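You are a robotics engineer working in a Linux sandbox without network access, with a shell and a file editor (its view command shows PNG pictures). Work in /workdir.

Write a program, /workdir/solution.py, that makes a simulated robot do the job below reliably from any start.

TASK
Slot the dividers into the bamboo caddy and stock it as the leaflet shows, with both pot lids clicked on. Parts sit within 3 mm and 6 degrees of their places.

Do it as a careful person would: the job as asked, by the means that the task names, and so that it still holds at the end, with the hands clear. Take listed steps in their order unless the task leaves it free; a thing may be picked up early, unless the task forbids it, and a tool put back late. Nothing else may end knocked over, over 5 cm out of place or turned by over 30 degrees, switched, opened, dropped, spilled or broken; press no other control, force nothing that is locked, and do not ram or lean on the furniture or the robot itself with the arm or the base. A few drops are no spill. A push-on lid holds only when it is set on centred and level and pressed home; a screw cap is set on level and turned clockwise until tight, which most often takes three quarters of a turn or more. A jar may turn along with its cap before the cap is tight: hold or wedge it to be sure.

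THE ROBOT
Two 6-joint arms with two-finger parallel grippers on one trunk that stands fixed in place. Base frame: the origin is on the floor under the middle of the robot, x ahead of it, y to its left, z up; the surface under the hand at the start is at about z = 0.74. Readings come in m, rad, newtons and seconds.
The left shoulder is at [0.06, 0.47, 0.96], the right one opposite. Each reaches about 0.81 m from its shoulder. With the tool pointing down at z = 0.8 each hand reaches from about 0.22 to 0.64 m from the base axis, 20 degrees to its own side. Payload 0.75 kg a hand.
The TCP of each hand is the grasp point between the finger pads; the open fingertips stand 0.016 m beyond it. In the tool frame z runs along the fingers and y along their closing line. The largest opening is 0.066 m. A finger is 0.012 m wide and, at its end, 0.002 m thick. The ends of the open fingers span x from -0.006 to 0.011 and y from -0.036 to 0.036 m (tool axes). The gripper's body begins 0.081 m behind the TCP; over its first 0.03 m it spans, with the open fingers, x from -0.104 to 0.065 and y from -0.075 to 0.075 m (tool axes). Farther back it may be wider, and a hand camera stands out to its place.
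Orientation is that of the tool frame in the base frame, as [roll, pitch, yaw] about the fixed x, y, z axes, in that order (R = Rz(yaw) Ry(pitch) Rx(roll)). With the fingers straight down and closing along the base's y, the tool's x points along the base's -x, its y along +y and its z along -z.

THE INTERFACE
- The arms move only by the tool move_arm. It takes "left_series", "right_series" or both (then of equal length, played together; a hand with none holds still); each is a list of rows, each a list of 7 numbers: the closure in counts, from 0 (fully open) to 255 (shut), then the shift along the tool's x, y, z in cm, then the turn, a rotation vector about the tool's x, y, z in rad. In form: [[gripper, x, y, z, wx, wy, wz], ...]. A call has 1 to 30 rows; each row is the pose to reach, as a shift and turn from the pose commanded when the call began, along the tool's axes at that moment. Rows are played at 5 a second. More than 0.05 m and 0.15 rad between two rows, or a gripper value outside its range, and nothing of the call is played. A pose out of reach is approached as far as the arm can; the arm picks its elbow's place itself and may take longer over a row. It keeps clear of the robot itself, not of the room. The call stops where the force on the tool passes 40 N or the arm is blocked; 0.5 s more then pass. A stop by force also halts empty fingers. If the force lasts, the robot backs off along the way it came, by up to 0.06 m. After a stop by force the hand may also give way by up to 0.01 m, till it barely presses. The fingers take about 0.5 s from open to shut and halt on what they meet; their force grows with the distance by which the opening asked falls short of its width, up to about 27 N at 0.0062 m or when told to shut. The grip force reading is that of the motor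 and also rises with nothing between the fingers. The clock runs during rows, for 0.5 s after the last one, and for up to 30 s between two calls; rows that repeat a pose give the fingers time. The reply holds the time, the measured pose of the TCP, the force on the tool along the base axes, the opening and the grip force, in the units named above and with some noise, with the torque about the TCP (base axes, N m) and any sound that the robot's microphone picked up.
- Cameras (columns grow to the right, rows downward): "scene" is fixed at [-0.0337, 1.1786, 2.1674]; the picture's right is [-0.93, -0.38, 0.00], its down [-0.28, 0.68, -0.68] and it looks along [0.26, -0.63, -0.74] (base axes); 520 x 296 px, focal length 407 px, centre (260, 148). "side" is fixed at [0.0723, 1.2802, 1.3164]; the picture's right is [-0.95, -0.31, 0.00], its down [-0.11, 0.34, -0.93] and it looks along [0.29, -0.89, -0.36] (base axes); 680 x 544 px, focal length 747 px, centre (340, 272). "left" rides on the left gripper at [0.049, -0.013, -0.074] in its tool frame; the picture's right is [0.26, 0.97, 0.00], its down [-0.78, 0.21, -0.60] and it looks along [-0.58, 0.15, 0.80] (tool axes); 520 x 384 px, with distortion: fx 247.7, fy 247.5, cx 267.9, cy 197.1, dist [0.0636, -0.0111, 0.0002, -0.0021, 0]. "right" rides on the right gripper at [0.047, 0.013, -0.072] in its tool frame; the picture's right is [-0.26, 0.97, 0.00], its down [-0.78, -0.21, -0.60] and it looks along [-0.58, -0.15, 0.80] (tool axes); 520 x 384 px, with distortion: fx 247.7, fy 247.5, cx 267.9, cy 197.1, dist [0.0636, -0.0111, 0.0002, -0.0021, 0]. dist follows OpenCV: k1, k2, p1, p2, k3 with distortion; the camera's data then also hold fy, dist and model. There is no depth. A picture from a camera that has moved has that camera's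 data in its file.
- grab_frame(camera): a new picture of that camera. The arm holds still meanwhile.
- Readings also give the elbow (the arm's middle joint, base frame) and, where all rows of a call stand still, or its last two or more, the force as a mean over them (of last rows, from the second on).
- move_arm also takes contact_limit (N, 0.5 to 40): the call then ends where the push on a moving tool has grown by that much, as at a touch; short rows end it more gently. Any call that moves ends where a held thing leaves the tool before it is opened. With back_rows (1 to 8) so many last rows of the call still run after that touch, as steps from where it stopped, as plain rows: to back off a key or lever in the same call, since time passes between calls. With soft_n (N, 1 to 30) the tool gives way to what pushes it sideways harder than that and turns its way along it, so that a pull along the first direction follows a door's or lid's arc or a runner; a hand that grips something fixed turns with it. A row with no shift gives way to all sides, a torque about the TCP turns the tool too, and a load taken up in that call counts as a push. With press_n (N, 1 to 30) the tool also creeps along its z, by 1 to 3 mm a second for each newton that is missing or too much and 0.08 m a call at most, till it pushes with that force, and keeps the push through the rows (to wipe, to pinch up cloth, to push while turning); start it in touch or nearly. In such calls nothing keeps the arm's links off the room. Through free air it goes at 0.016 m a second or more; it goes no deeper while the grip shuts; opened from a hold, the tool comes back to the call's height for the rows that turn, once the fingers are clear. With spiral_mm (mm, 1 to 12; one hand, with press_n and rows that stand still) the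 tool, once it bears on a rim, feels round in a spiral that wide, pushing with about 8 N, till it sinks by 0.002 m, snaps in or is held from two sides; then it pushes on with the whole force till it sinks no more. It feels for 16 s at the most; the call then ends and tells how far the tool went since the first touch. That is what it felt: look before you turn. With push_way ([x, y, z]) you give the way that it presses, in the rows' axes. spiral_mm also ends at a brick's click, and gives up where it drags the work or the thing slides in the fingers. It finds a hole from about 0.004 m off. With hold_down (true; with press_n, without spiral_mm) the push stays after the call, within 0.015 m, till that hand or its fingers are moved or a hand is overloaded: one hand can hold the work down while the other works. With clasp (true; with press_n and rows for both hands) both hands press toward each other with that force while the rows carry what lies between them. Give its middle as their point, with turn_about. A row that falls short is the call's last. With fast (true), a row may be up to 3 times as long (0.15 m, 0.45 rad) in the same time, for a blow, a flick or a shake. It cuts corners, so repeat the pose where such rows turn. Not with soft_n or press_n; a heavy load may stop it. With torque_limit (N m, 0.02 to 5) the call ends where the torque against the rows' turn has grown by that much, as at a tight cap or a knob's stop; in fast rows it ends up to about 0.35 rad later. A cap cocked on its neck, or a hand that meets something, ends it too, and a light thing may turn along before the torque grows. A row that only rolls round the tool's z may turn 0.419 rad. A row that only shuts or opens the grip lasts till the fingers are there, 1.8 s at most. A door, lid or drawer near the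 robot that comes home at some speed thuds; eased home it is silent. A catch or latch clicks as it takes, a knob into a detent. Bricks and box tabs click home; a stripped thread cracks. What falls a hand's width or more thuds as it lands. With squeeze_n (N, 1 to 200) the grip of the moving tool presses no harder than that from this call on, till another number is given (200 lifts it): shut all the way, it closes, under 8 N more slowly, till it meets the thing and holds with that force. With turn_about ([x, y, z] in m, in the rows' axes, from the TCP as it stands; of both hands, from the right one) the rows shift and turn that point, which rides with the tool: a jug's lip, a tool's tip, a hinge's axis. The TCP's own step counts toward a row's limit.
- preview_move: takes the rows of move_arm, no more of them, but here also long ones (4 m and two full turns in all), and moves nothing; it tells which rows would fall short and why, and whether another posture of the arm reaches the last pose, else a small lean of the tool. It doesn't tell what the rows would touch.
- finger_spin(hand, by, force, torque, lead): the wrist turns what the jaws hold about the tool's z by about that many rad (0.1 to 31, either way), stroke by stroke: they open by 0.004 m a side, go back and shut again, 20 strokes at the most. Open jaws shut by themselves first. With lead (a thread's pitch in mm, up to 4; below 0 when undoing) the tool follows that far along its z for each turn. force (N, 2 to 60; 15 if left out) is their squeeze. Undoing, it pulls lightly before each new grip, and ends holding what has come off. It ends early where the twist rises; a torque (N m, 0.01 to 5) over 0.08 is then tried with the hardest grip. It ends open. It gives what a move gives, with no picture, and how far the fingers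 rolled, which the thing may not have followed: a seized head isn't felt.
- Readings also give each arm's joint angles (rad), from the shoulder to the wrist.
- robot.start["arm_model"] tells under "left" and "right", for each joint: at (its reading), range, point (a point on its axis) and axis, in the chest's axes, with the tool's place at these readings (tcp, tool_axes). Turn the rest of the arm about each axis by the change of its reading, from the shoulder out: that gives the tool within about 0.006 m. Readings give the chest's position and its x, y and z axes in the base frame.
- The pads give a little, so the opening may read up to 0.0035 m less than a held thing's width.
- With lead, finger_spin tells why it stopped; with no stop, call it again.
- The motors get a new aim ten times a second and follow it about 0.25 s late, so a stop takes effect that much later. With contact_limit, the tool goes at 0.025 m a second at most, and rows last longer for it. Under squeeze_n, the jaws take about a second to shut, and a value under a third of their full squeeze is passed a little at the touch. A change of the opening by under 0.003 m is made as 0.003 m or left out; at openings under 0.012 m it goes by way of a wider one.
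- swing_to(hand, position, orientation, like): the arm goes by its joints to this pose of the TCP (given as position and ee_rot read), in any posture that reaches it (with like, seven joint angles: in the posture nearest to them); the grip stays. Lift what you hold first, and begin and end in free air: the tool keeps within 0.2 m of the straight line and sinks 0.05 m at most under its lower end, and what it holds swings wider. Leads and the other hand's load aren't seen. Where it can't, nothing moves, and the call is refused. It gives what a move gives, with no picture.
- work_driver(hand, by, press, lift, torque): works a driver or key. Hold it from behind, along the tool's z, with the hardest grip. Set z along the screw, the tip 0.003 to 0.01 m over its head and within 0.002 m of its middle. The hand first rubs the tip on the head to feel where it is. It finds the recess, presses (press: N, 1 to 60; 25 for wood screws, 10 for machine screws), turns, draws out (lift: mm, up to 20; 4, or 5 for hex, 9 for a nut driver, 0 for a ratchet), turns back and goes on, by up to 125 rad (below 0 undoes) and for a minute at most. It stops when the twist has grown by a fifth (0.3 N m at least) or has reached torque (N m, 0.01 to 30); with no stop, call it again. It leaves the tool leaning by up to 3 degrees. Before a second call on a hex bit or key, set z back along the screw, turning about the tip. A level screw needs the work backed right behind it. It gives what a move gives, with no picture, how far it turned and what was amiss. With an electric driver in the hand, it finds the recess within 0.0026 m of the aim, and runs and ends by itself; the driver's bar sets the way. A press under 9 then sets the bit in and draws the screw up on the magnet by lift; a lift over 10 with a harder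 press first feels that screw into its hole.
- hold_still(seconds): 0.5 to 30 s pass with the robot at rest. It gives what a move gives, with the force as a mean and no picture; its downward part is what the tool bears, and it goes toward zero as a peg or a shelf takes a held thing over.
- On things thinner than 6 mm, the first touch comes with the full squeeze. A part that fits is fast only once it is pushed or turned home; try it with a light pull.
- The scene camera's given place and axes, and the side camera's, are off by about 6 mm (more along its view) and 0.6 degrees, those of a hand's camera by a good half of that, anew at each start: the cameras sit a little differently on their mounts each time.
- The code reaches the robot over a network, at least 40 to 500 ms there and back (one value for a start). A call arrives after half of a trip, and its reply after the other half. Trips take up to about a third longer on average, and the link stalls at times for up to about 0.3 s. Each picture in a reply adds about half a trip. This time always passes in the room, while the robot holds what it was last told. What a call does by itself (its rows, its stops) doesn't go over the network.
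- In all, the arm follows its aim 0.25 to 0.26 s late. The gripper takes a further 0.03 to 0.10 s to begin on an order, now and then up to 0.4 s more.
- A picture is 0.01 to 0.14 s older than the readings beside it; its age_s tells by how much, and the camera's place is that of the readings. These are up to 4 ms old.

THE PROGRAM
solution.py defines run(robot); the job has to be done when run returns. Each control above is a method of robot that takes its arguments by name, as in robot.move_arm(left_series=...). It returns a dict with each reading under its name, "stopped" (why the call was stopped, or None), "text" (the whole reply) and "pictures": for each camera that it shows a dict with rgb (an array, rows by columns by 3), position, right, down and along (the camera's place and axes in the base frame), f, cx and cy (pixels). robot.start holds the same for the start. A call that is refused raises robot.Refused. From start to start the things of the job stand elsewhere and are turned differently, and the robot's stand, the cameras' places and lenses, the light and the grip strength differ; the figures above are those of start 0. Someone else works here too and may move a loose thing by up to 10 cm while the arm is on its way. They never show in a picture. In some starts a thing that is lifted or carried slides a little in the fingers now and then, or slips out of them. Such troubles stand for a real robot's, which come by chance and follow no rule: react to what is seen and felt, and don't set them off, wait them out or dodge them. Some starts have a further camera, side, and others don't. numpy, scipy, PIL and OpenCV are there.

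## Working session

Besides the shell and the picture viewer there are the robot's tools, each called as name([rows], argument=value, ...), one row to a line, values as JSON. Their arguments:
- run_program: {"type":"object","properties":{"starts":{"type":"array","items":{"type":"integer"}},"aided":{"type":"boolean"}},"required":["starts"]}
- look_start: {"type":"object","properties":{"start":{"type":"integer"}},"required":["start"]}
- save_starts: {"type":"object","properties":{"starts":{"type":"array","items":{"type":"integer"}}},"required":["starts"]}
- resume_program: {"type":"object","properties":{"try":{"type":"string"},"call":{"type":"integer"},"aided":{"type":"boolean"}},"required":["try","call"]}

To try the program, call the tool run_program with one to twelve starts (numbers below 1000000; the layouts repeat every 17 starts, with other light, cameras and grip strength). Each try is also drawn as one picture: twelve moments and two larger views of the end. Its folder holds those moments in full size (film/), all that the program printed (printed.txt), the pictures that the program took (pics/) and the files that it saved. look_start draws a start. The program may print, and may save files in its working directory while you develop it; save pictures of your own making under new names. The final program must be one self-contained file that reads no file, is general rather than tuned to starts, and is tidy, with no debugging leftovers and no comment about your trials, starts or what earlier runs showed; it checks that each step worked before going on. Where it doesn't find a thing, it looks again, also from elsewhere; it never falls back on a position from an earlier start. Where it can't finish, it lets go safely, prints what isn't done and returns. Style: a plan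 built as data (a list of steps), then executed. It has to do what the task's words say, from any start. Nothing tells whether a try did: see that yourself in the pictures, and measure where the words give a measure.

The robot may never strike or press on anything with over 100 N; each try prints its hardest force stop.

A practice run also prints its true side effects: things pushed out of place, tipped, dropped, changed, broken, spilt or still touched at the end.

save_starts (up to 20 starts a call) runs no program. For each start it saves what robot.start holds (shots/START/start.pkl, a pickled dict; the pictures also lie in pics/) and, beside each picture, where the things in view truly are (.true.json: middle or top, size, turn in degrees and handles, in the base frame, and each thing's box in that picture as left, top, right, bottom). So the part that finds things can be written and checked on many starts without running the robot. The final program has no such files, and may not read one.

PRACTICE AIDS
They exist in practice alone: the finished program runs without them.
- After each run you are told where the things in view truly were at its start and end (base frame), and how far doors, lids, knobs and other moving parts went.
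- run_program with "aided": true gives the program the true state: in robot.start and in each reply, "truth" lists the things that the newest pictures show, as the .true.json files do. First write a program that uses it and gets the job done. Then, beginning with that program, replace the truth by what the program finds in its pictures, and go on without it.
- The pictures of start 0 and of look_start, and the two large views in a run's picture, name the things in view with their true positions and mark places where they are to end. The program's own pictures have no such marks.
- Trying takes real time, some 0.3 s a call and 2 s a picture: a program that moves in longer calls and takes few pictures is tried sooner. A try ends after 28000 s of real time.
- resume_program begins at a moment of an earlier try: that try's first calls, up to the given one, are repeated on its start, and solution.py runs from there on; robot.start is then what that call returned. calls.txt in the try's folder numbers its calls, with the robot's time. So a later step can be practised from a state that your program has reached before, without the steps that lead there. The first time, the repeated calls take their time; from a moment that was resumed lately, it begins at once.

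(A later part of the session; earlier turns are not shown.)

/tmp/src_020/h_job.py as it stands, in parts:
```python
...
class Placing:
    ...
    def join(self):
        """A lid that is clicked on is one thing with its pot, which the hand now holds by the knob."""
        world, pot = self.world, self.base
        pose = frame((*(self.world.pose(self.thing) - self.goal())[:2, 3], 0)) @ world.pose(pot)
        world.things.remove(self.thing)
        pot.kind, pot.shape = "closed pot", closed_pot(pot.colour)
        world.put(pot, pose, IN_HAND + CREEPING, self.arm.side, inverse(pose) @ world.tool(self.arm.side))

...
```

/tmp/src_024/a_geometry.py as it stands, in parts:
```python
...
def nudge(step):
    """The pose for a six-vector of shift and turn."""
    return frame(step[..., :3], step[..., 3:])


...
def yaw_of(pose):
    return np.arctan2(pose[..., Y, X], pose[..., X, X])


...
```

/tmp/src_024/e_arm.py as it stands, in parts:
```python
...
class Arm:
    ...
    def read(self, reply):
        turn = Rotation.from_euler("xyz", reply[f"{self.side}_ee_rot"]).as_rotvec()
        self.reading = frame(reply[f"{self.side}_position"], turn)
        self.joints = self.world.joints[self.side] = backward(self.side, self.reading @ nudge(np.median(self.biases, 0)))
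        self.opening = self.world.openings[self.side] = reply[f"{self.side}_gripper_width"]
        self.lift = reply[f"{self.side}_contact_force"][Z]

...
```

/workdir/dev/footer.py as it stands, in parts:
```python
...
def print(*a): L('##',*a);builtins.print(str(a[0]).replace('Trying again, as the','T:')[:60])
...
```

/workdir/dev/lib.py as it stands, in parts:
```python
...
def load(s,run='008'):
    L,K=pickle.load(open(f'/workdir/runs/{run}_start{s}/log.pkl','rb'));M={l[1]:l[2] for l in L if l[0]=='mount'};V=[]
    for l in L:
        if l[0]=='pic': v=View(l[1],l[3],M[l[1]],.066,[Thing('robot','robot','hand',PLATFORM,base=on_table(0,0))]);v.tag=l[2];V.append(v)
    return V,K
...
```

```bash
cd /workdir && ls runs | tail -12; ls runs/024_start38; cut -c1-170 runs/024_start38/log.txt | head -150
```

```text
022_start5
022_start9
023_start2
023_start5
024_start11
024_start14
024_start16
024_start38
024_start40
024_start41
024_start42
024_start43
calls.txt
film
film.png
log.txt
mounts.pkl
moves.pkl
ov
pics
printed.txt
solution.py
    guess shampoo T 80 lean 0 [680.3 55.2 785.0]
    guess shampoo T 33 lean 0 [701.1 60.5 785.0]
    guess shampoo T 31 lean 0 [656.8 51.9 785.0]
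    guess conditioner T 84 lean 0 [504.2 -299.5 785.0]
    guess showergel T 91 lean 0 [655.5 -104.3 785.0]
    guess lotion T 87 lean 0 [637.2 -382.7 785.0]
    guess showercapbox T 94 lean 0 [375.0 -440.8 770.0]
    guess bathcubebox T 98 lean 0 [428.0 -197.2 770.0]
    guess swabpot T 74 lean 0 [638.0 178.5 769.1]
    guess padpot T 84 lean 0 [556.9 228.7 769.0]
    guess longrest T 89 lean 0 [370.5 -16.0 748.0]
    guess shortrest T 89 lean 0 [403.0 223.0 748.0]
    guess lid1 T 86 lean 0 [728.6 270.3 754.0]
    guess lid1 T 89 lean 0 [583.2 293.1 754.0]
    guess lid2 T 86 lean 0 [728.9 270.3 754.0]
SURVEY missing [] call 59
PICK long divider left tilt 30 ^ [-30.0 0.0 39.9] call 59 t 150.0
  look 1 l longd=94 | err [3.3 -6.2 0.0] tilt 0 z [6.0 42.0]
    reach z=71.9 [-0.2 0.8 0.8 0.2 -0.1 0.2] F [-8 11  4]
  look 2 l longd=97 | err [3.2 -6.5 0.1] tilt 0 z [6.0 42.0]
    reach z=61.9 [1.0 0.2 -0.5 -0.0 0.1 0.1] F [-6  5  4]
    trim 1
    reach z=50.9 [0.5 0.0 0.1 -0.1 0.1 0.0] F [-6  7  5]
    reach z=45.9 [2.1 -0.6 -1.0 0.1 0.3 0.2] F [-2  2  5]
    fingers -> 3.7 33.3
PLACE long divider caddy [0.0 0.0 8.0] call 70
    reach z=67.9 [-0.6 -0.7 -0.1 0.1 -0.1 -0.3] F [ 0  0 -9]
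  look 3 l  | rel [-3.6 -0.4 51.7 -0.3 0.8 0.4] hand [0.0 -0.0 0.0 -0.0] | err [3.4 -8.0 0.1] tilt 1 z [58.0 97.0]
  look 4 r longd=90 | rel [-3.9 -0.2 52.0 0.0 1.0 0.5] hand [-0.2 0.2 0.1 0.1] | err [3.6 -8.0 0.3] tilt 1 z [58.0 97.0]
    reach z=51.4 [-0.9 1.1 -0.4 0.4 0.3 0.3] F [-3  2  4]
    trim 2
  look 5 r longd=90 | rel [0.2 0.9 38.9 0.5 -0.1 0.1] hand [-0.0 0.3 0.3 0.1] | err [2.8 -8.4 1.2] tilt 0 z [46.0 83.0]
    dip 7.0 went 5.1 [-14  11   4]
    reach z=35.4 [0.2 -0.2 3.9 0.2 0.0 -0.1] F [-12   8   6]
  look 6 r longd=94 | rel [-1.0 -0.2 30.3 0.3 2.0 -0.1] hand [-1.3 0.4 -0.4 2.1] | err [3.7 -8.2 0.6] tilt 2 z [34.0 77.0]
    reach z=56.4 [-1.4 -1.8 0.2 -0.5 0.4 -0.3] F [ 20 -15  -5]
  look 7 l  | rel [-0.9 -1.3 48.2 -0.4 0.5 -0.2] hand [-1.3 0.3 -0.4 2.1] | err [3.3 -8.0 0.6] tilt 1 z [55.0 93.0]
  look 8 r longd=90 | rel [-1.1 -1.2 48.4 -0.3 0.5 -0.2] hand [-1.5 0.4 -0.3 2.1] | err [3.3 -7.9 0.8] tilt 1 z [55.0 93.0]
    reach z=51.4 [-2.4 -1.4 -3.0 -0.4 0.5 -0.2] F [-6  5  3]
    trim 4
  look 9 r longd=91 | rel [-3.2 0.6 35.9 0.1 2.4 -0.3] hand [-2.8 0.3 -3.6 4.8] | err [2.9 -8.1 1.3] tilt 2 z [39.0 83.0]
    trim 3
  look 10 r longd=91 | rel [1.3 0.3 39.5 0.2 -0.8 -0.2] hand [-2.6 0.3 -3.7 4.6] | err [2.8 -7.6 0.9] tilt 1 z [46.0 84.0]
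    dip 8.9 went 7.6 [-6  5  5]
    reach z=35.4 [0.4 0.1 0.6 -0.3 -0.1 0.0] F [-16  12   3]
  look 11 r longd=93 | rel [1.0 0.4 27.5 -0.2 -0.0 0.0] hand [-2.9 0.3 -3.8 4.7] | err [3.5 -7.8 1.0] tilt 0 z [35.0 71.0]
    reach z=26.4 [0.1 -0.3 -0.3 -0.4 0.4 0.1] F [-13  10   4]
  look 12 r longd=89 | rel [0.0 -0.2 18.5 -0.3 0.3 0.1] hand [-2.9 0.4 -3.1 4.6] | err [2.7 -8.1 0.9] tilt 1 z [25.0 62.0]
    reach z=17.4 [0.9 0.4 2.0 -0.1 0.1 0.1] F [-6  5  5]
  look 13 r longd=92 | rel [0.9 0.3 10.6 -0.1 0.2 0.1] hand [-2.9 0.4 -3.5 4.7] | err [3.4 -7.8 1.0] tilt 1 z [18.0 54.0]
    reach z=6.9 [0.9 0.2 2.3 -0.1 0.2 0.1] F [-7  5  6]
  look 14 r longd=93 | rel [1.0 0.0 0.8 -0.1 0.0 0.1] hand [-2.7 0.3 -3.5 4.5] | err [3.3 -8.0 1.2] tilt 1 z [8.0 44.0]
  LETGO drop 0
    reach z=77.0 [0.7 -0.8 0.4 0.1 0.3 0.3] F [ 1 -2 -8]
  look 15 l longd=92 | rel [0.5 -0.2 -0.0 0.0 -0.0 0.0] | err [2.9 -8.1 0.4] tilt 0 z [8.0 44.0]
  look 16 r longd=87 shortd1=44 | rel [0.6 -0.2 0.0 0.0 -0.0 0.0] | err [2.9 -7.8 0.5] tilt 0 z [8.0 44.0]
PICK short divider 3 left tilt 12 ^ [-26.2 0.0 39.9] call 109 t 264.9
  look 17 l shortd3=98 | err [7.3 -6.6 0.1] tilt 0 z [6.0 42.0]
    reach z=72.0 [0.4 0.1 -0.9 -0.1 0.0 -0.1] F [0 1 5]
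  look 18 l shortd3=97 | err [7.4 -6.5 0.1] tilt 0 z [6.0 42.0]
    reach z=62.0 [0.2 -0.3 0.0 -0.1 -0.3 -0.1] F [-2  0  5]
    trim 1
    reach z=51.0 [-0.7 0.1 -0.5 -0.3 -0.4 -0.2] F [ 2 -1  6]
    reach z=46.0 [-0.9 0.1 1.0 -0.2 -0.5 -0.2] F [2 0 5]
    fingers -> 3.7 33.1
PLACE short divider 3 long rest [0.0 0.0 6.0] call 122
    reach z=64.7 [-2.0 1.5 2.7 0.0 -0.1 -0.0] F [ 7 -4 -8]
  look 19 l  | rel [-0.4 -1.1 29.8 -0.0 0.3 -0.2] hand [0.0 -0.0 0.0 -0.0] | err [2.3 -4.5 -0.3] tilt 0 z [36.0 72.0]
  look 20 r shortd3=98 | rel [0.1 -0.8 30.5 0.3 0.0 -0.2] hand [0.7 0.3 0.7 -0.2] | err [2.6 -5.0 0.4] tilt 0 z [36.0 72.0]
    reach z=22.9 [-0.5 -0.5 -1.3 0.5 0.0 -0.2] F [ 2 -2  4]
    trim 2
  look 21 r shortd3=89 | rel [3.0 0.3 14.6 0.6 0.0 -0.1] hand [0.7 0.3 1.1 -0.2] | err [2.3 -5.8 0.5] tilt 0 z [20.0 56.0]
    dip 8.7 went 8.3 [-7  9  2]
    reach z=6.9 [0.3 0.1 0.7 0.1 0.7 -0.0] F [-8  8  3]
  look 22 r shortd3=94 | rel [0.5 0.2 1.5 0.1 0.7 -0.1] hand [0.9 0.3 1.0 -0.2] | err [2.6 -5.5 0.4] tilt 1 z [6.0 43.0]
    reach z=4.4 [0.6 0.8 2.1 0.2 0.7 -0.2] F [-9 13  6]
  look 23 r shortd3=96 | rel [0.2 0.6 0.8 0.2 0.1 -0.2] hand [0.9 0.3 1.1 -0.8] | err [3.2 -5.4 0.7] tilt 0 z [6.0 42.0]
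  LETGO drop 0
    reach z=69.4 [1.4 -1.0 0.1 0.3 0.4 0.1] F [ 1 -2 -8]
  look 24 l shortd3=96 | rel [0.1 0.1 -0.0 0.0 -0.0 -0.0] | err [2.5 -5.3 -0.1] tilt 0 z [6.0 42.0]
  look 25 r shortd3=89 | rel [0.2 0.2 0.0 0.0 -0.0 -0.0] | err [2.8 -5.4 -0.0] tilt 0 z [6.0 42.0]
PICK short divider 3 right tilt 22 v [28.7 -0.0 41.2] call 141 t 334.3
  look 26 r shortd3=81 | err [3.0 -5.1 -0.0] tilt 0 z [6.0 42.0]
    reach z=73.2 [1.2 0.9 0.3 -0.1 0.1 0.2] F [-12 -13   4]
  look 27 r shortd3=67 | err [3.0 -5.0 -0.0] tilt 0 z [6.0 42.0]
    reach z=63.2 [-0.7 -0.7 -0.9 0.2 0.2 -0.1] F [-9 -9  4]
    trim 1
    reach z=52.2 [-0.7 -1.2 -0.9 0.2 0.2 -0.0] F [-5 -6  5]
    reach z=47.2 [-1.0 -1.4 -1.2 0.3 0.2 -0.1] F [-4 -6  4]
    fingers -> 3.7 33.0
PLACE short divider 3 caddy [-51.0 0.0 8.0] call 154
    reach z=68.5 [-0.0 -0.8 0.1 0.5 0.3 -0.2] F [ 9  9 -7]
  look 28 r  | rel [1.7 1.7 54.9 0.2 -0.5 0.0] hand [-0.0 0.0 0.0 0.0] | err [2.6 -7.7 0.2] tilt 0 z [63.0 99.0]
  look 29 l shortd3=83 | rel [2.0 1.9 55.6 0.3 -0.2 0.1] hand [0.3 0.1 0.7 0.3] | err [1.9 -7.3 0.9] tilt 0 z [63.0 99.0]
    reach z=51.3 [0.8 0.9 -2.4 0.3 -0.3 0.1] F [-5 -6  4]
    trim 4
  look 30 l shortd3=85 | rel [-2.1 -0.9 41.8 -0.1 0.6 0.2] hand [0.5 0.2 0.9 0.4] | err [1.6 -7.2 1.1] tilt 1 z [49.0 86.0]
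    dip 10.3 went 6.3 [-2 -1  4]
    reach z=35.3 [-1.0 -0.0 2.5 0.1 0.2 0.0] F [-3 -3  4]
  look 31 l shortd3=84 | rel [-0.4 0.0 29.3 0.1 -0.0 -0.0] hand [0.6 0.2 0.7 0.2] | err [2.0 -7.3 0.6] tilt 0 z [37.0 73.0]
    reach z=26.3 [0.6 -0.1 1.1 0.3 -0.5 -0.0] F [-10 -11   4]
  look 32 l shortd3=81 | rel [-0.1 -0.0 19.5 0.3 -0.2 -0.0] hand [0.0 0.2 1.0 0.5] | err [1.6 -7.2 0.8] tilt 0 z [27.0 63.0]
    reach z=17.3 [-1.7 0.2 2.5 0.5 0.1 0.1] F [1 0 6]
  look 33 l shortd3=76 | rel [-1.0 0.2 11.3 0.5 0.1 -0.1] hand [0.0 0.2 0.8 0.5] | err [2.1 -6.8 0.6] tilt 0 z [19.0 55.0]
    reach z=6.8 [-0.6 0.1 1.4 0.4 -0.1 -0.1] F [-12 -13   4]
  look 34 l shortd3=86 | rel [-0.9 0.2 0.0 0.4 -0.1 -0.2] hand [-0.5 0.2 0.9 0.6] | err [2.3 -6.6 0.4] tilt 0 z [8.0 44.0]
  LETGO drop 0
    reach z=72.8 [1.5 -0.6 0.8 0.1 -0.0 0.4] F [10 10 -7]
  look 35 r shortd3=93 | rel [-0.0 -0.1 -0.0 0.1 -0.0 -0.0] | err [1.1 -7.0 0.3] tilt 0 z [8.0 44.0]
  look 36 l shortd3=96 | rel [0.1 -0.1 0.0 0.1 0.0 -0.0] | err [1.1 -6.9 0.3] tilt 0 z [8.0 44.0]
PICK short divider 2 left tilt 12 ^ [-26.2 0.0 39.9] call 181 t 421.9
  look 37 l shortd2=96 | err [7.2 -5.1 0.2] tilt 0 z [6.0 42.0]
    reach z=72.0 [0.9 0.0 -0.8 -0.3 -0.1 -0.3] F [0 1 5]
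  look 38 l shortd2=98 | err [7.3 -4.9 0.2] tilt 0 z [6.0 42.0]
    reach z=62.0 [1.1 -0.2 0.0 0.0 0.1 0.0] F [1 0 4]
    trim 1
    reach z=51.0 [0.3 -0.1 0.1 0.2 -0.3 -0.1] F [0 0 5]
    reach z=46.0 [1.1 0.2 0.2 -0.2 -0.0 -0.1] F [ 1 -1  6]
    fingers -> 3.7 32.9
PLACE short divider 2 long rest [0.0 0.0 6.0] call 195
    reach z=65.8 [-1.1 -0.9 1.8 0.5 0.3 -0.1] F [11 -7 -8]
  look 39 l  | rel [-1.5 -2.6 29.9 0.2 0.2 -0.4] hand [0.0 -0.0 0.0 -0.0] | err [2.1 -4.5 -0.2] tilt 0 z [36.0 72.0]
  look 40 r shortd2=90 | rel [-1.4 -2.3 30.7 0.4 0.1 -0.4] hand [0.4 0.2 0.7 -0.0] | err [2.6 -4.9 0.6] tilt 0 z [36.0 72.0]
    reach z=22.9 [-0.5 -1.0 -1.5 -0.2 -0.1 0.1] F [-5  5  4]
    trim 1
  look 41 r shortd2=90 | rel [0.5 1.2 12.7 0.3 -0.3 0.0] hand [0.2 0.4 0.6 0.1] | err [2.5 -4.7 0.6] tilt 0 z [17.0 54.0]
    dip 6.9 went 1.4 [-3  3  8]
    reach z=6.9 [3.0 2.5 10.3 0.2 -0.7 0.1] F [-10  14  13]
  look 42 r shortd2=89 | rel [1.0 2.4 10.8 0.4 0.2 0.2] hand [-0.5 0.5 0.2 1.0] | err [2.3 -5.3 0.7] tilt 0 z [16.0 52.0]
    reach z=27.9 [1.1 1.0 -0.8 0.3 0.0 0.2] F [ 10 -14  -7]
  look 43 l  | rel [1.0 1.2 21.1 0.3 0.0 0.4] hand [-0.5 0.5 0.2 1.0] | err [2.0 -4.5 0.0] tilt 0 z [27.0 63.0]
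  look 44 r shortd2=94 | rel [1.0 1.3 21.5 0.3 -0.2 0.3] hand [-0.2 0.5 0.5 0.8] | err [2.1 -4.7 0.4] tilt 0 z [27.0 63.0]
    reach z=22.9 [-2.1 -0.5 -0.6 -0.2 0.7 0.1] F [-7  9  2]
    trim 1
  look 45 r shortd2=91 | rel [2.1 0.9 14.8 0.2 -0.2 0.2] hand [-0.3 0.5 0.2 0.9] | err [2.0 -4.7 0.7] tilt 1 z [20.0 56.0]
    dip 9.0 went 8.2 [ 2 -2  4]
    reach z=6.9 [-1.8 -0.2 0.1 -0.1 0.8 0.2] F [-9 14  6]
  look 46 r shortd2=98 | rel [-1.6 0.2 0.8 -0.1 0.3 -0.1] hand [-0.1 0.5 -0.2 0.5] | err [2.2 -4.6 0.7] tilt 1 z [6.0 43.0]
    reach z=4.4 [-0.7 0.0 1.9 -0.2 0.1 0.0] F [-6 10  5]
  look 47 r shortd2=97 | rel [-1.2 0.1 0.5 -0.2 -0.1 -0.1] hand [-0.1 0.5 -0.1 0.3] | err [2.3 -4.4 0.4] tilt 1 z [6.0 42.0]
  LETGO drop 0
    reach z=70.9 [1.6 -1.3 2.3 0.2 0.3 0.1] F [-1  1 -8]
  look 48 l shortd2=94 | rel [-0.4 -0.2 0.0 0.1 0.0 0.0] | err [2.9 -5.0 -0.1] tilt 0 z [6.0 42.0]
  look 49 r shortd2=87 | rel [-0.7 -0.2 0.1 0.1 -0.0 0.0] | err [2.9 -4.8 -0.0] tilt 0 z [6.0 42.0]
PICK short divider 2 right tilt 22 v [28.7 -0.0 41.2] call 224 t 511.2
  look 50 r shortd2=85 | err [2.9 -4.6 -0.0] tilt 0 z [6.0 42.0]
    reach z=73.2 [1.4 0.3 0.7 0.0 0.2 -0.0] F [-12 -13   4]
  look 51 r shortd2=80 | err [2.9 -4.5 0.0] tilt 0 z [6.0 42.0]
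    reach z=63.2 [0.7 0.1 0.5 -0.0 0.3 -0.0] F [-11 -14   4]
    trim 1
```

```bash
cd /workdir && cat src/c_vision.py
```

```text
# ---------------------------------------------------------------- pictures

OPPONENT = np.array([[1, 1, 1], [1, -1, 0], [0.5, 0.5, -1]], np.float32).T * np.float32([1 / 3, 1, 1])
GRID = 4 * MM
GRID_X, GRID_Y = np.meshgrid(np.arange(0.1, 0.95, GRID), np.arange(-0.72, 0.72, GRID))


def tones(rgb):
    """Brightness and two hue values, all logarithmic and zero for the table."""
    return np.log((np.maximum(rgb, 0) + 0.08) / 1.08).astype(np.float32) @ OPPONENT


def hue_gap(seen, expected, noise):
    """Squared difference of hue and saturation, in units of what light and noise do to them."""
    strength = length(expected[..., 1:])
    way = unit(expected[..., 1:] + 1e-6)
    gap = seen[..., 1:] - expected[..., 1:]
    paler = (gap * way).sum(-1) / (noise + 0.18 * strength)
    other = (gap[..., 0] * way[..., 1] - gap[..., 1] * way[..., 0]) / (noise + 0.03 * strength)
    return paler ** 2 + other ** 2


def camera_pose(picture):
    axes = np.array([picture["right"], picture["down"], picture["along"]]).T
    return frame(picture["position"], Rotation.from_matrix(axes).as_rotvec())


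class View:
    """A hand camera's picture, freed from distortion and scaled to the table's colour."""

    def __init__(self, side, picture, mount, opening, blinds):
        self.side, self.mount, self.blinds = side, mount, blinds
        self.hand = Thing("fingers", "fingers", "hand", fingers(round(opening / MM, 1)), base=np.eye(4), carrier=side)
        camera = camera_pose(picture)
        self.joints = backward(side, camera @ inverse(mount))
        self.lens = np.array([[picture["f"], 0, picture["cx"] - 0.5],
                              [0, picture.get("fy", picture["f"]), picture["cy"] - 0.5], [0, 0, 1]])
        self.size = picture["rgb"].shape[1::-1]
        maps = cv2.initUndistortRectifyMap(self.lens, np.array(picture.get("dist", np.zeros(5)), float), None,
                                           self.lens, self.size, cv2.CV_32FC1)
        self.rgb = cv2.remap(picture["rgb"].astype(np.float32), *maps, cv2.INTER_CUBIC)
        self.framed = cv2.erode(cv2.remap(np.ones(self.size[::-1], np.uint8), *maps, cv2.INTER_NEAREST),
                                np.ones((5, 5)), borderValue=0) > 0
        self.clear = self.framed & ~self.outline(self.hand.shape, inverse(mount), margin=8)
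        self.rgb /= self.table_colour(camera)

    def project(self, points):
        image = points @ self.lens.T
        return image[..., :2] / np.maximum(image[..., 2:], 1e-3)

    def rays(self, pixels):
        return np.concatenate([pixels, np.ones(pixels.shape[:-1] + (1,))], -1) @ inverse(self.lens).T

    def outline(self, shape, pose, margin):
        """The pixels that a shape covers, at a pose in the camera's frame."""
        mask = np.zeros(self.size[::-1], np.uint8)
        for solid in shape.solids:
            points = place(pose, solid.edges[:, 0])
            points = points[points[:, Z] > 4 * MM]
            if len(points) > 2:
                cv2.fillConvexPoly(mask, cv2.convexHull(self.project(points).astype(np.int32)), 1)
        return cv2.dilate(mask, np.ones((2 * margin + 1,) * 2)) > 0

    def sample(self, image, pixels):
        pixels = pixels.astype(np.float32)
        return cv2.remap(image.astype(np.float32), pixels[..., 0], pixels[..., 1], cv2.INTER_LINEAR)

    def table_colour(self, camera):
        """The median of the grey pixels where the table should be."""
        rows, columns = np.nonzero(self.clear[::4, ::4])
        rays = self.rays(4 * np.stack([columns, rows], -1)) @ camera[:3, :3].T
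        spots = camera[:3, 3] + rays * (TABLE_Z - camera[Z, 3]) / np.minimum(rays[:, Z:], -1e-3)
        rgb = self.rgb[4 * rows, 4 * columns]
        grey = (np.ptp(rgb, axis=1) < 0.25 * rgb.max(1)) & (rgb.max(1) > 45)
        on_top = grey & (np.abs(spots[:, :2] - (0.45, 0)) < (0.22, 0.58)).all(1)
        return np.median(rgb[on_top if on_top.sum() > 100 else grey if grey.any() else ...], 0)

    def likeness(self, colour):
        """How much each pixel looks like a colour, from 0 to 1; print is whatever is brighter or more colourful than the table."""
        seen = tones(cv2.GaussianBlur(self.rgb, (0, 0), 0.8))
        if colour == "print":
            return np.clip((np.maximum(seen[..., 0], length(seen[..., 1:])) - 0.08) / 0.11, 0, 1)
        expected = tones(np.array(COLOURS[colour]))
        brighter = seen[..., 0] - expected[0]
        odd = np.maximum(brighter - 0.15, -brighter - (0.35 if colour == "white" else 0.7)).clip(0) / 0.08
        return np.exp(-0.25 * (hue_gap(seen, expected, 0.014) + odd ** 2)).astype(np.float32)

    def from_above(self, image, camera, height, fine=1):
        """An image of this view laid onto the level grid at a height, with so many pixels to a cell."""
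        pitch, first = GRID / fine, (1 / fine - 1) * GRID / 2
        cells = np.array([[pitch, 0, GRID_X.min() + first], [0, pitch, GRID_Y.min() + first], [0, 0, height], [0, 0, 1]])
        return cv2.warpPerspective(image.astype(np.float32), self.lens @ inverse(camera)[:3] @ cells,
                                   tuple(fine * n for n in GRID_X.shape[::-1]), flags=cv2.INTER_LINEAR | cv2.WARP_INVERSE_MAP)


# --------------------------------------------------- what the robot believes

# Standard deviations: of an arm's model (offset, sag and wobble of the joints, the camera's mount) ...
JOINT_OFFSET = np.array([1, 1, 1, 4, 4, 4]) * DEG
JOINT_SAG = np.array([0, 1.5, 1.5, 3, 3, 3]) * DEG
JOINT_WOBBLE = np.array([0.06, 0.06, 0.06, 0.12, 0.12, 0.12]) * DEG
MOUNT_ERROR = np.array([3 * MM, 3 * MM, 6 * MM, 0.2 * DEG, 0.2 * DEG, 0.35 * DEG])


def spread(flat, height, lean, yaw):
    """Standard deviations of a pose, from mm and degrees."""
    return np.array([flat * MM, flat * MM, height * MM, lean * DEG, lean * DEG, yaw * DEG])


# ... and of what one picture tells about a thing that is NEAR, however many edges it shows.
PICTURE_ERROR = spread(0.15, 0.3, 0.2, 0.1)
NEAR = 0.2
TRIALS = np.random.default_rng(0).normal(size=(3000, 6))
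SIDE_STEP = 2
TELLING = np.array([0.15, 1, 1])  # brightness tells less about an edge than hue does
GLIMPSED, SEEN, WELL_SEEN = 0.3, 0.4, 0.62  # shares of a thing's edges that a picture bears out
ROUND = ("bottle", "pot", "closed pot", "lid")


@dataclass(eq=False)
class Thing:
    name: str
    kind: str
    colour: str
    shape: Shape
    slot: slice = None      # its error's place in the filter's state
    base: np.ndarray = None  # its pose in its carrier's frame; None until it is found
    carrier: object = None   # None for the table, a side for that hand, or another thing
    last: np.ndarray = field(default_factory=lambda: on_table(0.4, 0))  # its pose when it was lost


def hand_parts(tool, opening):
    """A hand's body and its fingers, as things."""
    return [Thing("robot", "robot", "hand", shape, base=tool) for shape in (HAND_BODY, fingers(round(opening / MM)))]


class Edges:
    """The visible edges of one thing in one picture, and the picture's own edges near them."""

    def __init__(self, view, thing, poses, up, doubt):
        pose = poses[thing]
        local = thing.shape.edges
        point = place(pose, local[:, 0])
        step, first, second = np.moveaxis(local[:, 1:] @ pose[:3, :3].T, 1, 0)
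        front = [(normal * point).sum(1) < 0 for normal in (first, second)]
        pixel = view.project(point)
        tangent = view.project(point + step) - pixel
        keep = (front[0] != front[1]) | (front[0] & front[1] & ((first * second).sum(1) < 0.6))
        keep &= (point[:, Z] > 0.02) & (pixel > 0).all(1) & (pixel < np.array(view.size) - 1).all(1)
        keep &= np.arange(len(point)) * 0.618034 % 1 < length(tangent) / 4
        if thing.kind == "fingers":
            keep &= local[:, 0, Z] > -0.02
        elif thing.carrier not in SIDES and up @ pose[:3, Z] > 0.9:
            keep &= local[:, 0, Z] > 3 * MM
        local, point, pixel, tangent = local[keep, 0], point[keep], pixel[keep], unit(tangent[keep])
        across = tangent[:, ::-1] * (1, -1)

        offsets = np.array([0, -SIDE_STEP, SIDE_STEP])[:, None, None]
        depth, colour = self.render(view.rays(pixel + offsets * across).reshape(-1, 3), poses, up)
        depth, expected = depth.reshape(3, -1), tones(colour).reshape(3, -1, 3)[1:]
        keep = (depth[0] > point[:, Z] - 1.5 * MM) & (depth.min(0) > point[:, Z] - 0.02)
        keep &= length(expected[1] - expected[0]) > 0.12
        keep &= view.framed[pixel[:, 1].astype(int), pixel[:, 0].astype(int)]
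        self.expected, self.nearby = expected[:, keep, None], (depth[1:] < point[:, Z] + 0.015)[:, keep, None]
        local, point, pixel, tangent, across = (a[keep] for a in (local, point, pixel, tangent, across))
        self.count = len(point)
        if not self.count:
            return

        pull = across * np.diag(view.lens)[:2] / point[:, Z:]
        pull = np.column_stack([pull, -(pull * point[:, :2]).sum(1) / point[:, Z]]) @ pose[:3, :3]
        self.slopes = np.hstack([pull, np.cross(local, pull)])
        self.doubt = np.sqrt(np.einsum("ni,ij,nj->n", self.slopes, doubt, self.slopes))
        self.pixel, self.across = pixel, across
        self.search(view, pixel, tangent, across, fickle=thing.colour in ("black", "walnut"))

    @staticmethod
    def render(rays, poses, up):
        """Depth and shaded colour along the camera's rays."""
        depth, colour = np.full(len(rays), np.inf), np.ones(rays.shape)
        for thing, pose in poses.items():
            back = inverse(pose)
            hit, paint, normal = thing.shape.cast(back[:3, 3], rays @ back[:3, :3].T)
            nearer = hit < depth
            depth[nearer] = hit[nearer]
            shade = 0.72 + 0.28 * normal[nearer] @ back[:3, :3] @ up if thing.kind != "fingers" else np.ones(nearer.sum())
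            colour[nearer] = paint[nearer] * shade[:, None]
        return depth, colour

    def search(self, view, pixel, tangent, across, fickle):
        """Find the steps in colour across each edge, and rate them against the expected colours.

        A fickle thing may look brighter or darker than its background, as gloss and shade have it.
        """
        reach = int(min(55, 3 * self.doubt.max() + 3)) + SIDE_STEP + 1
        steps = np.arange(-reach, reach + 1)
        lines = pixel[:, None] + steps[:, None] * across[:, None]
        profile = np.mean([view.sample(view.rgb, lines + k * tangent[:, None]) for k in (-1.5, 0, 1.5)], 0)
        change = length(gaussian_filter1d(profile @ OPPONENT, 0.8, axis=1, order=1) * (1, 1.3, 1.3))
        inner = np.arange(SIDE_STEP + 1, len(steps) - SIDE_STEP - 1)
        before, peak, after = (change[:, inner + k] for k in (-1, 0, 1))
        self.offsets = steps[inner] + np.clip((before - after) / (2 * (before - 2 * peak + after) - 1e-9), -0.5, 0.5)
        seen, expected = np.array([tones(profile[:, inner + k]) for k in (-SIDE_STEP, SIDE_STEP)]), self.expected
        contrast, wanted = seen[1] - seen[0], expected[1] - expected[0]
        agreement = (contrast * wanted) @ TELLING / (wanted ** 2 @ TELLING)
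        if fickle:
            agreement = np.maximum(agreement, -0.7 * agreement)
        noise = np.where(length(expected[..., 1:]) < 0.01, 0.18, 0.06)  # black and grey mirror their surroundings
        matching = np.exp(-0.12 * hue_gap(seen, expected, noise))
        as_expected = np.clip(2.5 * agreement, 0, 1) * matching.prod(0)
        other_background = 0.45 * np.clip(4 * length(contrast) - 0.5, 0, 1) * matching.prod(0, where=self.nearby)
        too_dark = expected[..., 0].max(0) - seen[..., 0].max(0)
        self.quality = (((peak >= before) & (peak > after) & (peak > 0.012))
                        * np.maximum(as_expected, other_background) * np.clip((1.4 - too_dark) / 0.3, 0, 1))
        self.distinct = (length(wanted[..., 1:]) > 0.1) | (np.abs(wanted[..., 0]) > 0.4)

    def worth(self, shifts):
        """For each of some shifts, how many edges it lays on edges of the picture."""
        blur = max(1.0, 0.2 * np.median(self.doubt))
        worth = blur * 2.5 * gaussian_filter1d(self.quality * np.where(self.distinct, 1, 1 / blur ** 2), blur, axis=1)
        worth = np.pad(np.minimum(worth, 0.7), ((0, 0), (1, 1)))
        columns = np.clip(np.round(shifts @ self.slopes.T).astype(int) + worth.shape[1] // 2, 0, worth.shape[1] - 1)
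        return worth[np.arange(self.count), columns].sum(1)

    def match(self, shift, narrowing):
        """Information and pull on the thing's pose, from the edges near where a shift would put it."""
        width = np.clip(self.doubt * narrowing, 0.7, 12)[:, None]
        weight = self.quality * np.exp(-0.5 * ((self.offsets - (self.slopes @ shift)[:, None]) / width) ** 2)
        weight *= np.where(self.distinct, 1, np.minimum(1, (1.2 / width) ** 2))
        self.support = np.average(weight.sum(1) > 0.15, weights=np.where(self.distinct[:, 0], 1, 0.4))
        weight /= (weight.sum(1, keepdims=True) + 0.25) * (1.5 * width) ** 2
        self.weight = weight
        return self.slopes.T @ (self.slopes * weight.sum(1)[:, None]), self.slopes.T @ (weight * self.offsets).sum(1)


def best_guess(edges, doubt):
    """The shift, out of many within the doubt, that suits a thing's edges in some pictures best."""
    shifts = 1.2 * TRIALS @ np.linalg.cholesky(doubt + 1e-12 * np.eye(6)).T
    worth = sum(own.worth(shifts) for own in edges if own.count) / max(1, sum(own.count for own in edges))
    return shifts[(worth - 0.004 * length(TRIALS) ** 2).argmax()]


class World:
    """The filter: poses of the things, and how each arm truly stands for given readings."""

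    def __init__(self, things):
        self.things = things
        arm = np.concatenate([JOINT_OFFSET, JOINT_SAG, JOINT_WOBBLE, MOUNT_ERROR])
        self.arm_slot = {side: np.arange(24).reshape(4, 6) + 24 * i for i, side in enumerate(SIDES)}
        for i, thing in enumerate(things):
            thing.slot = slice(48 + 6 * i, 54 + 6 * i)
        self.cov = np.diag(np.concatenate([arm, arm, np.zeros(6 * len(things))]) ** 2)
        self.state = np.zeros(len(self.cov))
        self.joints = {side: np.zeros(6) for side in SIDES}
        self.pictured, self.openings = dict(self.joints), dict.fromkeys(SIDES, 0.0)
        self.table = None

    def joint_error(self, side, joints, state=None):
        """What has to be added to the joints' readings."""
        state = self.state if state is None else state
        offset, sag, wobble, _ = np.moveaxis(state[..., self.arm_slot[side]], -2, 0)
        heights = (forward(side, joints[..., None, :] + 0.01 * np.eye(7, 6)) @ (-0.02, 0, -0.09, 1))[..., Z]
        return offset + wobble + sag * (heights[..., 6:] - heights[..., :6]) / 0.01

    def tool(self, side, joints=None, state=None):
        joints = self.joints[side] if joints is None else joints
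        return forward(side, joints + self.joint_error(side, joints, state))

    def joints_for(self, side, tool):
        """The readings at which a hand truly has a pose."""
        joints = backward(side, tool)
        return joints - self.joint_error(side, joints - self.joint_error(side, joints))

    def camera(self, view, state=None):
        state = self.state if state is None else state
        return self.tool(view.side, view.joints, state) @ view.mount @ nudge(state[..., self.arm_slot[view.side][3]])

    def local(self, thing, state=None):
        """A thing's pose in its carrier's frame."""
        state = self.state if state is None else state
        return thing.base if thing.slot is None else thing.base @ nudge(state[..., thing.slot])

    def pose(self, thing, view=None, state=None):
        own = self.local(thing, state)
        if thing.carrier in SIDES:
            return self.tool(thing.carrier, view.joints if view and view.side == thing.carrier else None, state) @ own
        return own if thing.carrier is None else self.pose(thing.carrier, view, state) @ own

    def place_on(self, carrier, pose):
        """A pose in the base frame, from one on a thing or on the table."""
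        return pose if carrier is None else self.pose(carrier) @ pose

    def knows(self, thing):
        return thing.base is not None and (not isinstance(thing.carrier, Thing) or self.knows(thing.carrier))

    def found(self):
        return [thing for thing in self.things if self.knows(thing)]

    def riders(self, thing):
        """What stands in or on a thing, directly or not."""
        direct = [other for other in self.things if other.carrier is thing and other.base is not None]
        return direct + [rider for other in direct for rider in self.riders(other)]

    def mark_table(self):
        """The table reaches at least as far as the things that stand on it: keep the outline round them."""
        corners = [place(self.pose(thing), thing.shape.corners) for thing in self.found() if thing.kind != "leaflet"]
        self.table = ConvexHull(np.concatenate(corners)[:, :2]).equations

    def blinds(self, side):
        """The parts of the robot that may be in a hand's way or view: its platform and the other hand."""
        platform = Thing("robot", "robot", "hand", PLATFORM, base=on_table(0, 0))
        return [platform] + hand_parts(self.tool(OTHER[side]), self.openings[OTHER[side]])

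    def scene(self, view, state=None):
        """Everything that a picture may show, with its pose in the camera's frame."""
        back = inverse(self.camera(view, state))
        return {thing: back @ self.pose(thing, view, state) for thing in self.found() + [view.hand] + view.blinds}

    def shows(self, view, thing, points):
        """The pixels of some points of a thing, and which of them nothing hides."""
        poses = self.scene(view)
        points = place(poses[thing], points)
        pixels = view.project(points)
        seen = (points[:, Z] > 0.02) & (view.sample(view.framed, pixels[None])[0] > 0.99)
        depth, _ = Edges.render(view.rays(pixels[seen]), poses, np.zeros(3))
        seen[seen] = depth > points[seen, Z] - 2 * MM
        return pixels, seen

    def put(self, thing, pose, doubt, carrier=None, axes=None):
        """Start the belief about a thing afresh, from a pose in the base frame."""
        holder = np.eye(4) if carrier is None else self.tool(carrier) if carrier in SIDES else self.pose(carrier)
        thing.base, thing.carrier = inverse(holder) @ pose, carrier
        self.state[thing.slot] = self.cov[thing.slot] = self.cov[:, thing.slot] = 0
        self.loosen(thing, doubt, axes)

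    def lose(self, thing):
        """Give up the belief about a thing, but remember where it was."""
        thing.last, thing.base, thing.carrier = self.pose(thing), None, None

    def turn(self, thing, angle):
        """Count a symmetric thing's yaw from another side of it."""
        change = np.eye(len(self.state))
        change[thing.slot, thing.slot] = block_diag(*[about(Z, -angle)[:3, :3]] * 2)
        thing.base, self.state, self.cov = thing.base @ about(Z, angle), change @ self.state, change @ self.cov @ change.T

    def loosen(self, thing, doubt, axes=None):
        """Add to the doubt about a thing's pose, along and about level axes or some given in its own frame."""
        if axes is None:
            pose = self.pose(thing)
            axes = frame(thing.shape.middle, unit(np.cross((0, 0, 1), pose[Z, :3])) * lean_of(pose))
        steps = step_of(axes @ nudge(1e-3 * np.diag(doubt)) @ inverse(axes)) * 1e3
        steps[:, 5] *= thing.kind not in ROUND
        self.cov[thing.slot, thing.slot] += steps.T @ steps

    def arrive(self, view):
        """The wobble of the last picture fades as the joints move on."""
        wobble = self.arm_slot[view.side][2]
        left = np.exp(-length(view.joints - self.pictured[view.side]) / 0.5)
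        self.pictured[view.side] = view.joints
        self.state[wobble] *= left
        self.cov[wobble] *= left
        self.cov[:, wobble] *= left
        self.cov[wobble, wobble] += (1 - left ** 2) * JOINT_WOBBLE ** 2

    def linearised(self, view, things):
        """How the things' poses, as the camera sees them, change with the state."""
        states = self.state + 1e-5 * np.eye(len(self.state) + 1, len(self.state))
        back = inverse(self.camera(view, states))
        poses = [back @ self.pose(thing, view, states) for thing in things]
        return np.vstack([step_of(inverse(pose[-1]) @ pose[:-1]).T / 1e-5 for pose in poses])

    def update(self, slopes, information, pull, slack):
        """Fold in a measurement of poses in the camera's frame, given in information form."""
        shared = self.cov @ slopes.T
        gain = shared @ inverse(np.eye(len(slopes)) + information @ (slopes @ shared + slack))
        self.state += gain @ pull
        self.cov -= gain @ information @ shared.T
        self.cov = (self.cov + self.cov.T) / 2

    def find_fingers(self, views):
        """Learn a camera's mount from the fingers, which alone stay put in all its pictures."""
        blend = copy.copy(views[0])
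        blend.rgb = np.median([view.rgb for view in views], 0)
        hand, slot = blend.hand, self.arm_slot[blend.side][3]
        for _ in range(2):
            self.cov[np.ix_(slot, slot)] = np.diag(MOUNT_ERROR ** 2)
            support = self.measure(blend, [hand]).get(hand, 0)
        return support

    def measure(self, view, things):
        """Fit things to a picture's edges. Gives the share of edges found, for each thing in view."""
        self.arrive(view)
        support = {}
        while things:
            edges, measurement = self.fit(view, things)
            support.update({thing: found.support for thing, found in edges.items()})
            things = [thing for thing in edges if support[thing] >= SEEN]
            if things and len(things) == len(edges):
                self.update(*measurement)
                break
        return support

    def refit(self, view, thing, support, doubt, axes=None):
        """Fit a thing again as if it had jumped, and keep that if it explains the picture clearly better."""
        before = self.state.copy(), self.cov.copy()
        self.loosen(thing, doubt, axes)
        again = self.measure(view, [thing]).get(thing, 0)
        if again > max(support + 0.12, SEEN):
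            return again
        self.state, self.cov = before
        return support

    def fit(self, view, things):
        """Pull the things' edges onto the picture's, within an ever narrower band."""
        state, edges, measurement = self.state, {}, None
        slopes = dict(zip(things, np.split(self.linearised(view, things), len(things))))
        doubts = {thing: slopes[thing] @ self.cov @ slopes[thing].T for thing in things}
        for narrowings in (np.geomspace(0.4, 0.15, 6), np.geomspace(0.25, 0.04, 10), np.geomspace(0.06, 0.01, 6)):
            poses, up = self.scene(view, state), self.camera(view, state)[Z, :3]
            edges = {thing: Edges(view, thing, poses, up, doubts[thing]) for thing in things}
            edges = {thing: found for thing, found in edges.items() if found.count >= 15}
            if not edges:
                break
            stacked = np.vstack([slopes[thing] for thing in edges])
            slack = np.diag(np.concatenate([PICTURE_ERROR * max(1, length(poses[thing][:3, 3]) / NEAR) for thing in edges]) ** 2)
            prior = stacked @ self.cov @ stacked.T + slack
            start = stacked @ (state - self.state)
            shift = start if measurement else np.concatenate([best_guess([edges[thing]], doubts[thing]) for thing in edges])
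            for narrowing in narrowings:
                parts = [found.match(own, narrowing)
                         for found, own in zip(edges.values(), (shift - start).reshape(-1, 6))]
                information = block_diag(*[part[0] for part in parts])
                pull = np.concatenate([part[1] for part in parts]) + information @ start
                push = np.linalg.solve(np.eye(len(prior)) + information @ prior, pull)
                shift = prior @ push
            state = self.state + self.cov @ stacked.T @ push
            measurement = stacked, information, pull, slack
        return edges, measurement


def make_things():
    things = [Thing("caddy", "caddy", "bamboo", CADDY), Thing("leaflet", "leaflet", "print", LEAFLET)]
    for rest, shape, divider, slots in (("long", LONG_REST, LONG_DIVIDER, {"": 0}),
                                        ("short", SHORT_REST, SHORT_DIVIDER, {" 1": -1, " 2": 0, " 3": 1})):
        holder = Thing(f"{rest} rest", "rest", "walnut", shape)
        things += [holder] + [Thing(f"{rest} divider{number}", "divider", "walnut", divider, carrier=holder,
                                    base=frame((0, slot * REST_PITCH * MM, REST_FLOOR * MM)))
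                              for number, slot in slots.items()]
    things += [Thing(name, "bottle", colour, bottle(colour)) for name, colour in
               (("shampoo", "blue"), ("conditioner", "yellow"), ("shower gel", "green"), ("lotion", "pink"))]
    things += [Thing(name, "box", colour, carton(colour)) for name, colour in
               (("shower cap box", "purple"), ("bath cube box", "orange"))]
    things += [Thing(name, "pot", colour, pot(colour)) for name, colour in (("swab pot", "white"), ("pad pot", "black"))]
    return things + [Thing(f"lid {i}", "lid", "beech", LID) for i in (1, 2)]
```

```bash
cd /workdir && cat > dev/cad.py <<'EOF'
import sys,pickle,glob,numpy as np
sys.path.insert(0,'/workdir')
import importlib.util
src=''.join(open(f).read() for f in sorted(glob.glob('/workdir/src/*.py')))
G={'__name__':'sol'};import types;m=types.ModuleType('sol');sys.modules['sol']=m;exec(src,m.__dict__)
for run in sys.argv[1:]:
    last=None;print(run)
    for f in sorted(glob.glob(f'/workdir/runs/{run}/ov/*.pkl')):
        d,b,a=pickle.load(open(f,'rb'))
        st,cov,th=a[:3];P=th[0][0]@m.nudge(st[48:54]) if th[0][0] is not None else None
        if P is None: continue
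        v=np.r_[P[:2,3]*1000,np.degrees(m.yaw_of(P))]
        if last is not None and (np.hypot(*(v-last)[:2])>1.0 or abs(v[2]-last[2])>.5): print(' ',f[-7:-4],(v-last).round(1))
        last=v
EOF
python dev/cad.py 024_start38 024_start43
```

```text
024_start38
  009 [ 0.5 -1.2  0.3]
  054 [0.9 1.1 0.3]
  055 [ 6.6 -1.8 -3.8]
024_start43
  009 [ 1.4 -0.3 -0.1]
  020 [ 1.4 -0.3 -0.4]
```

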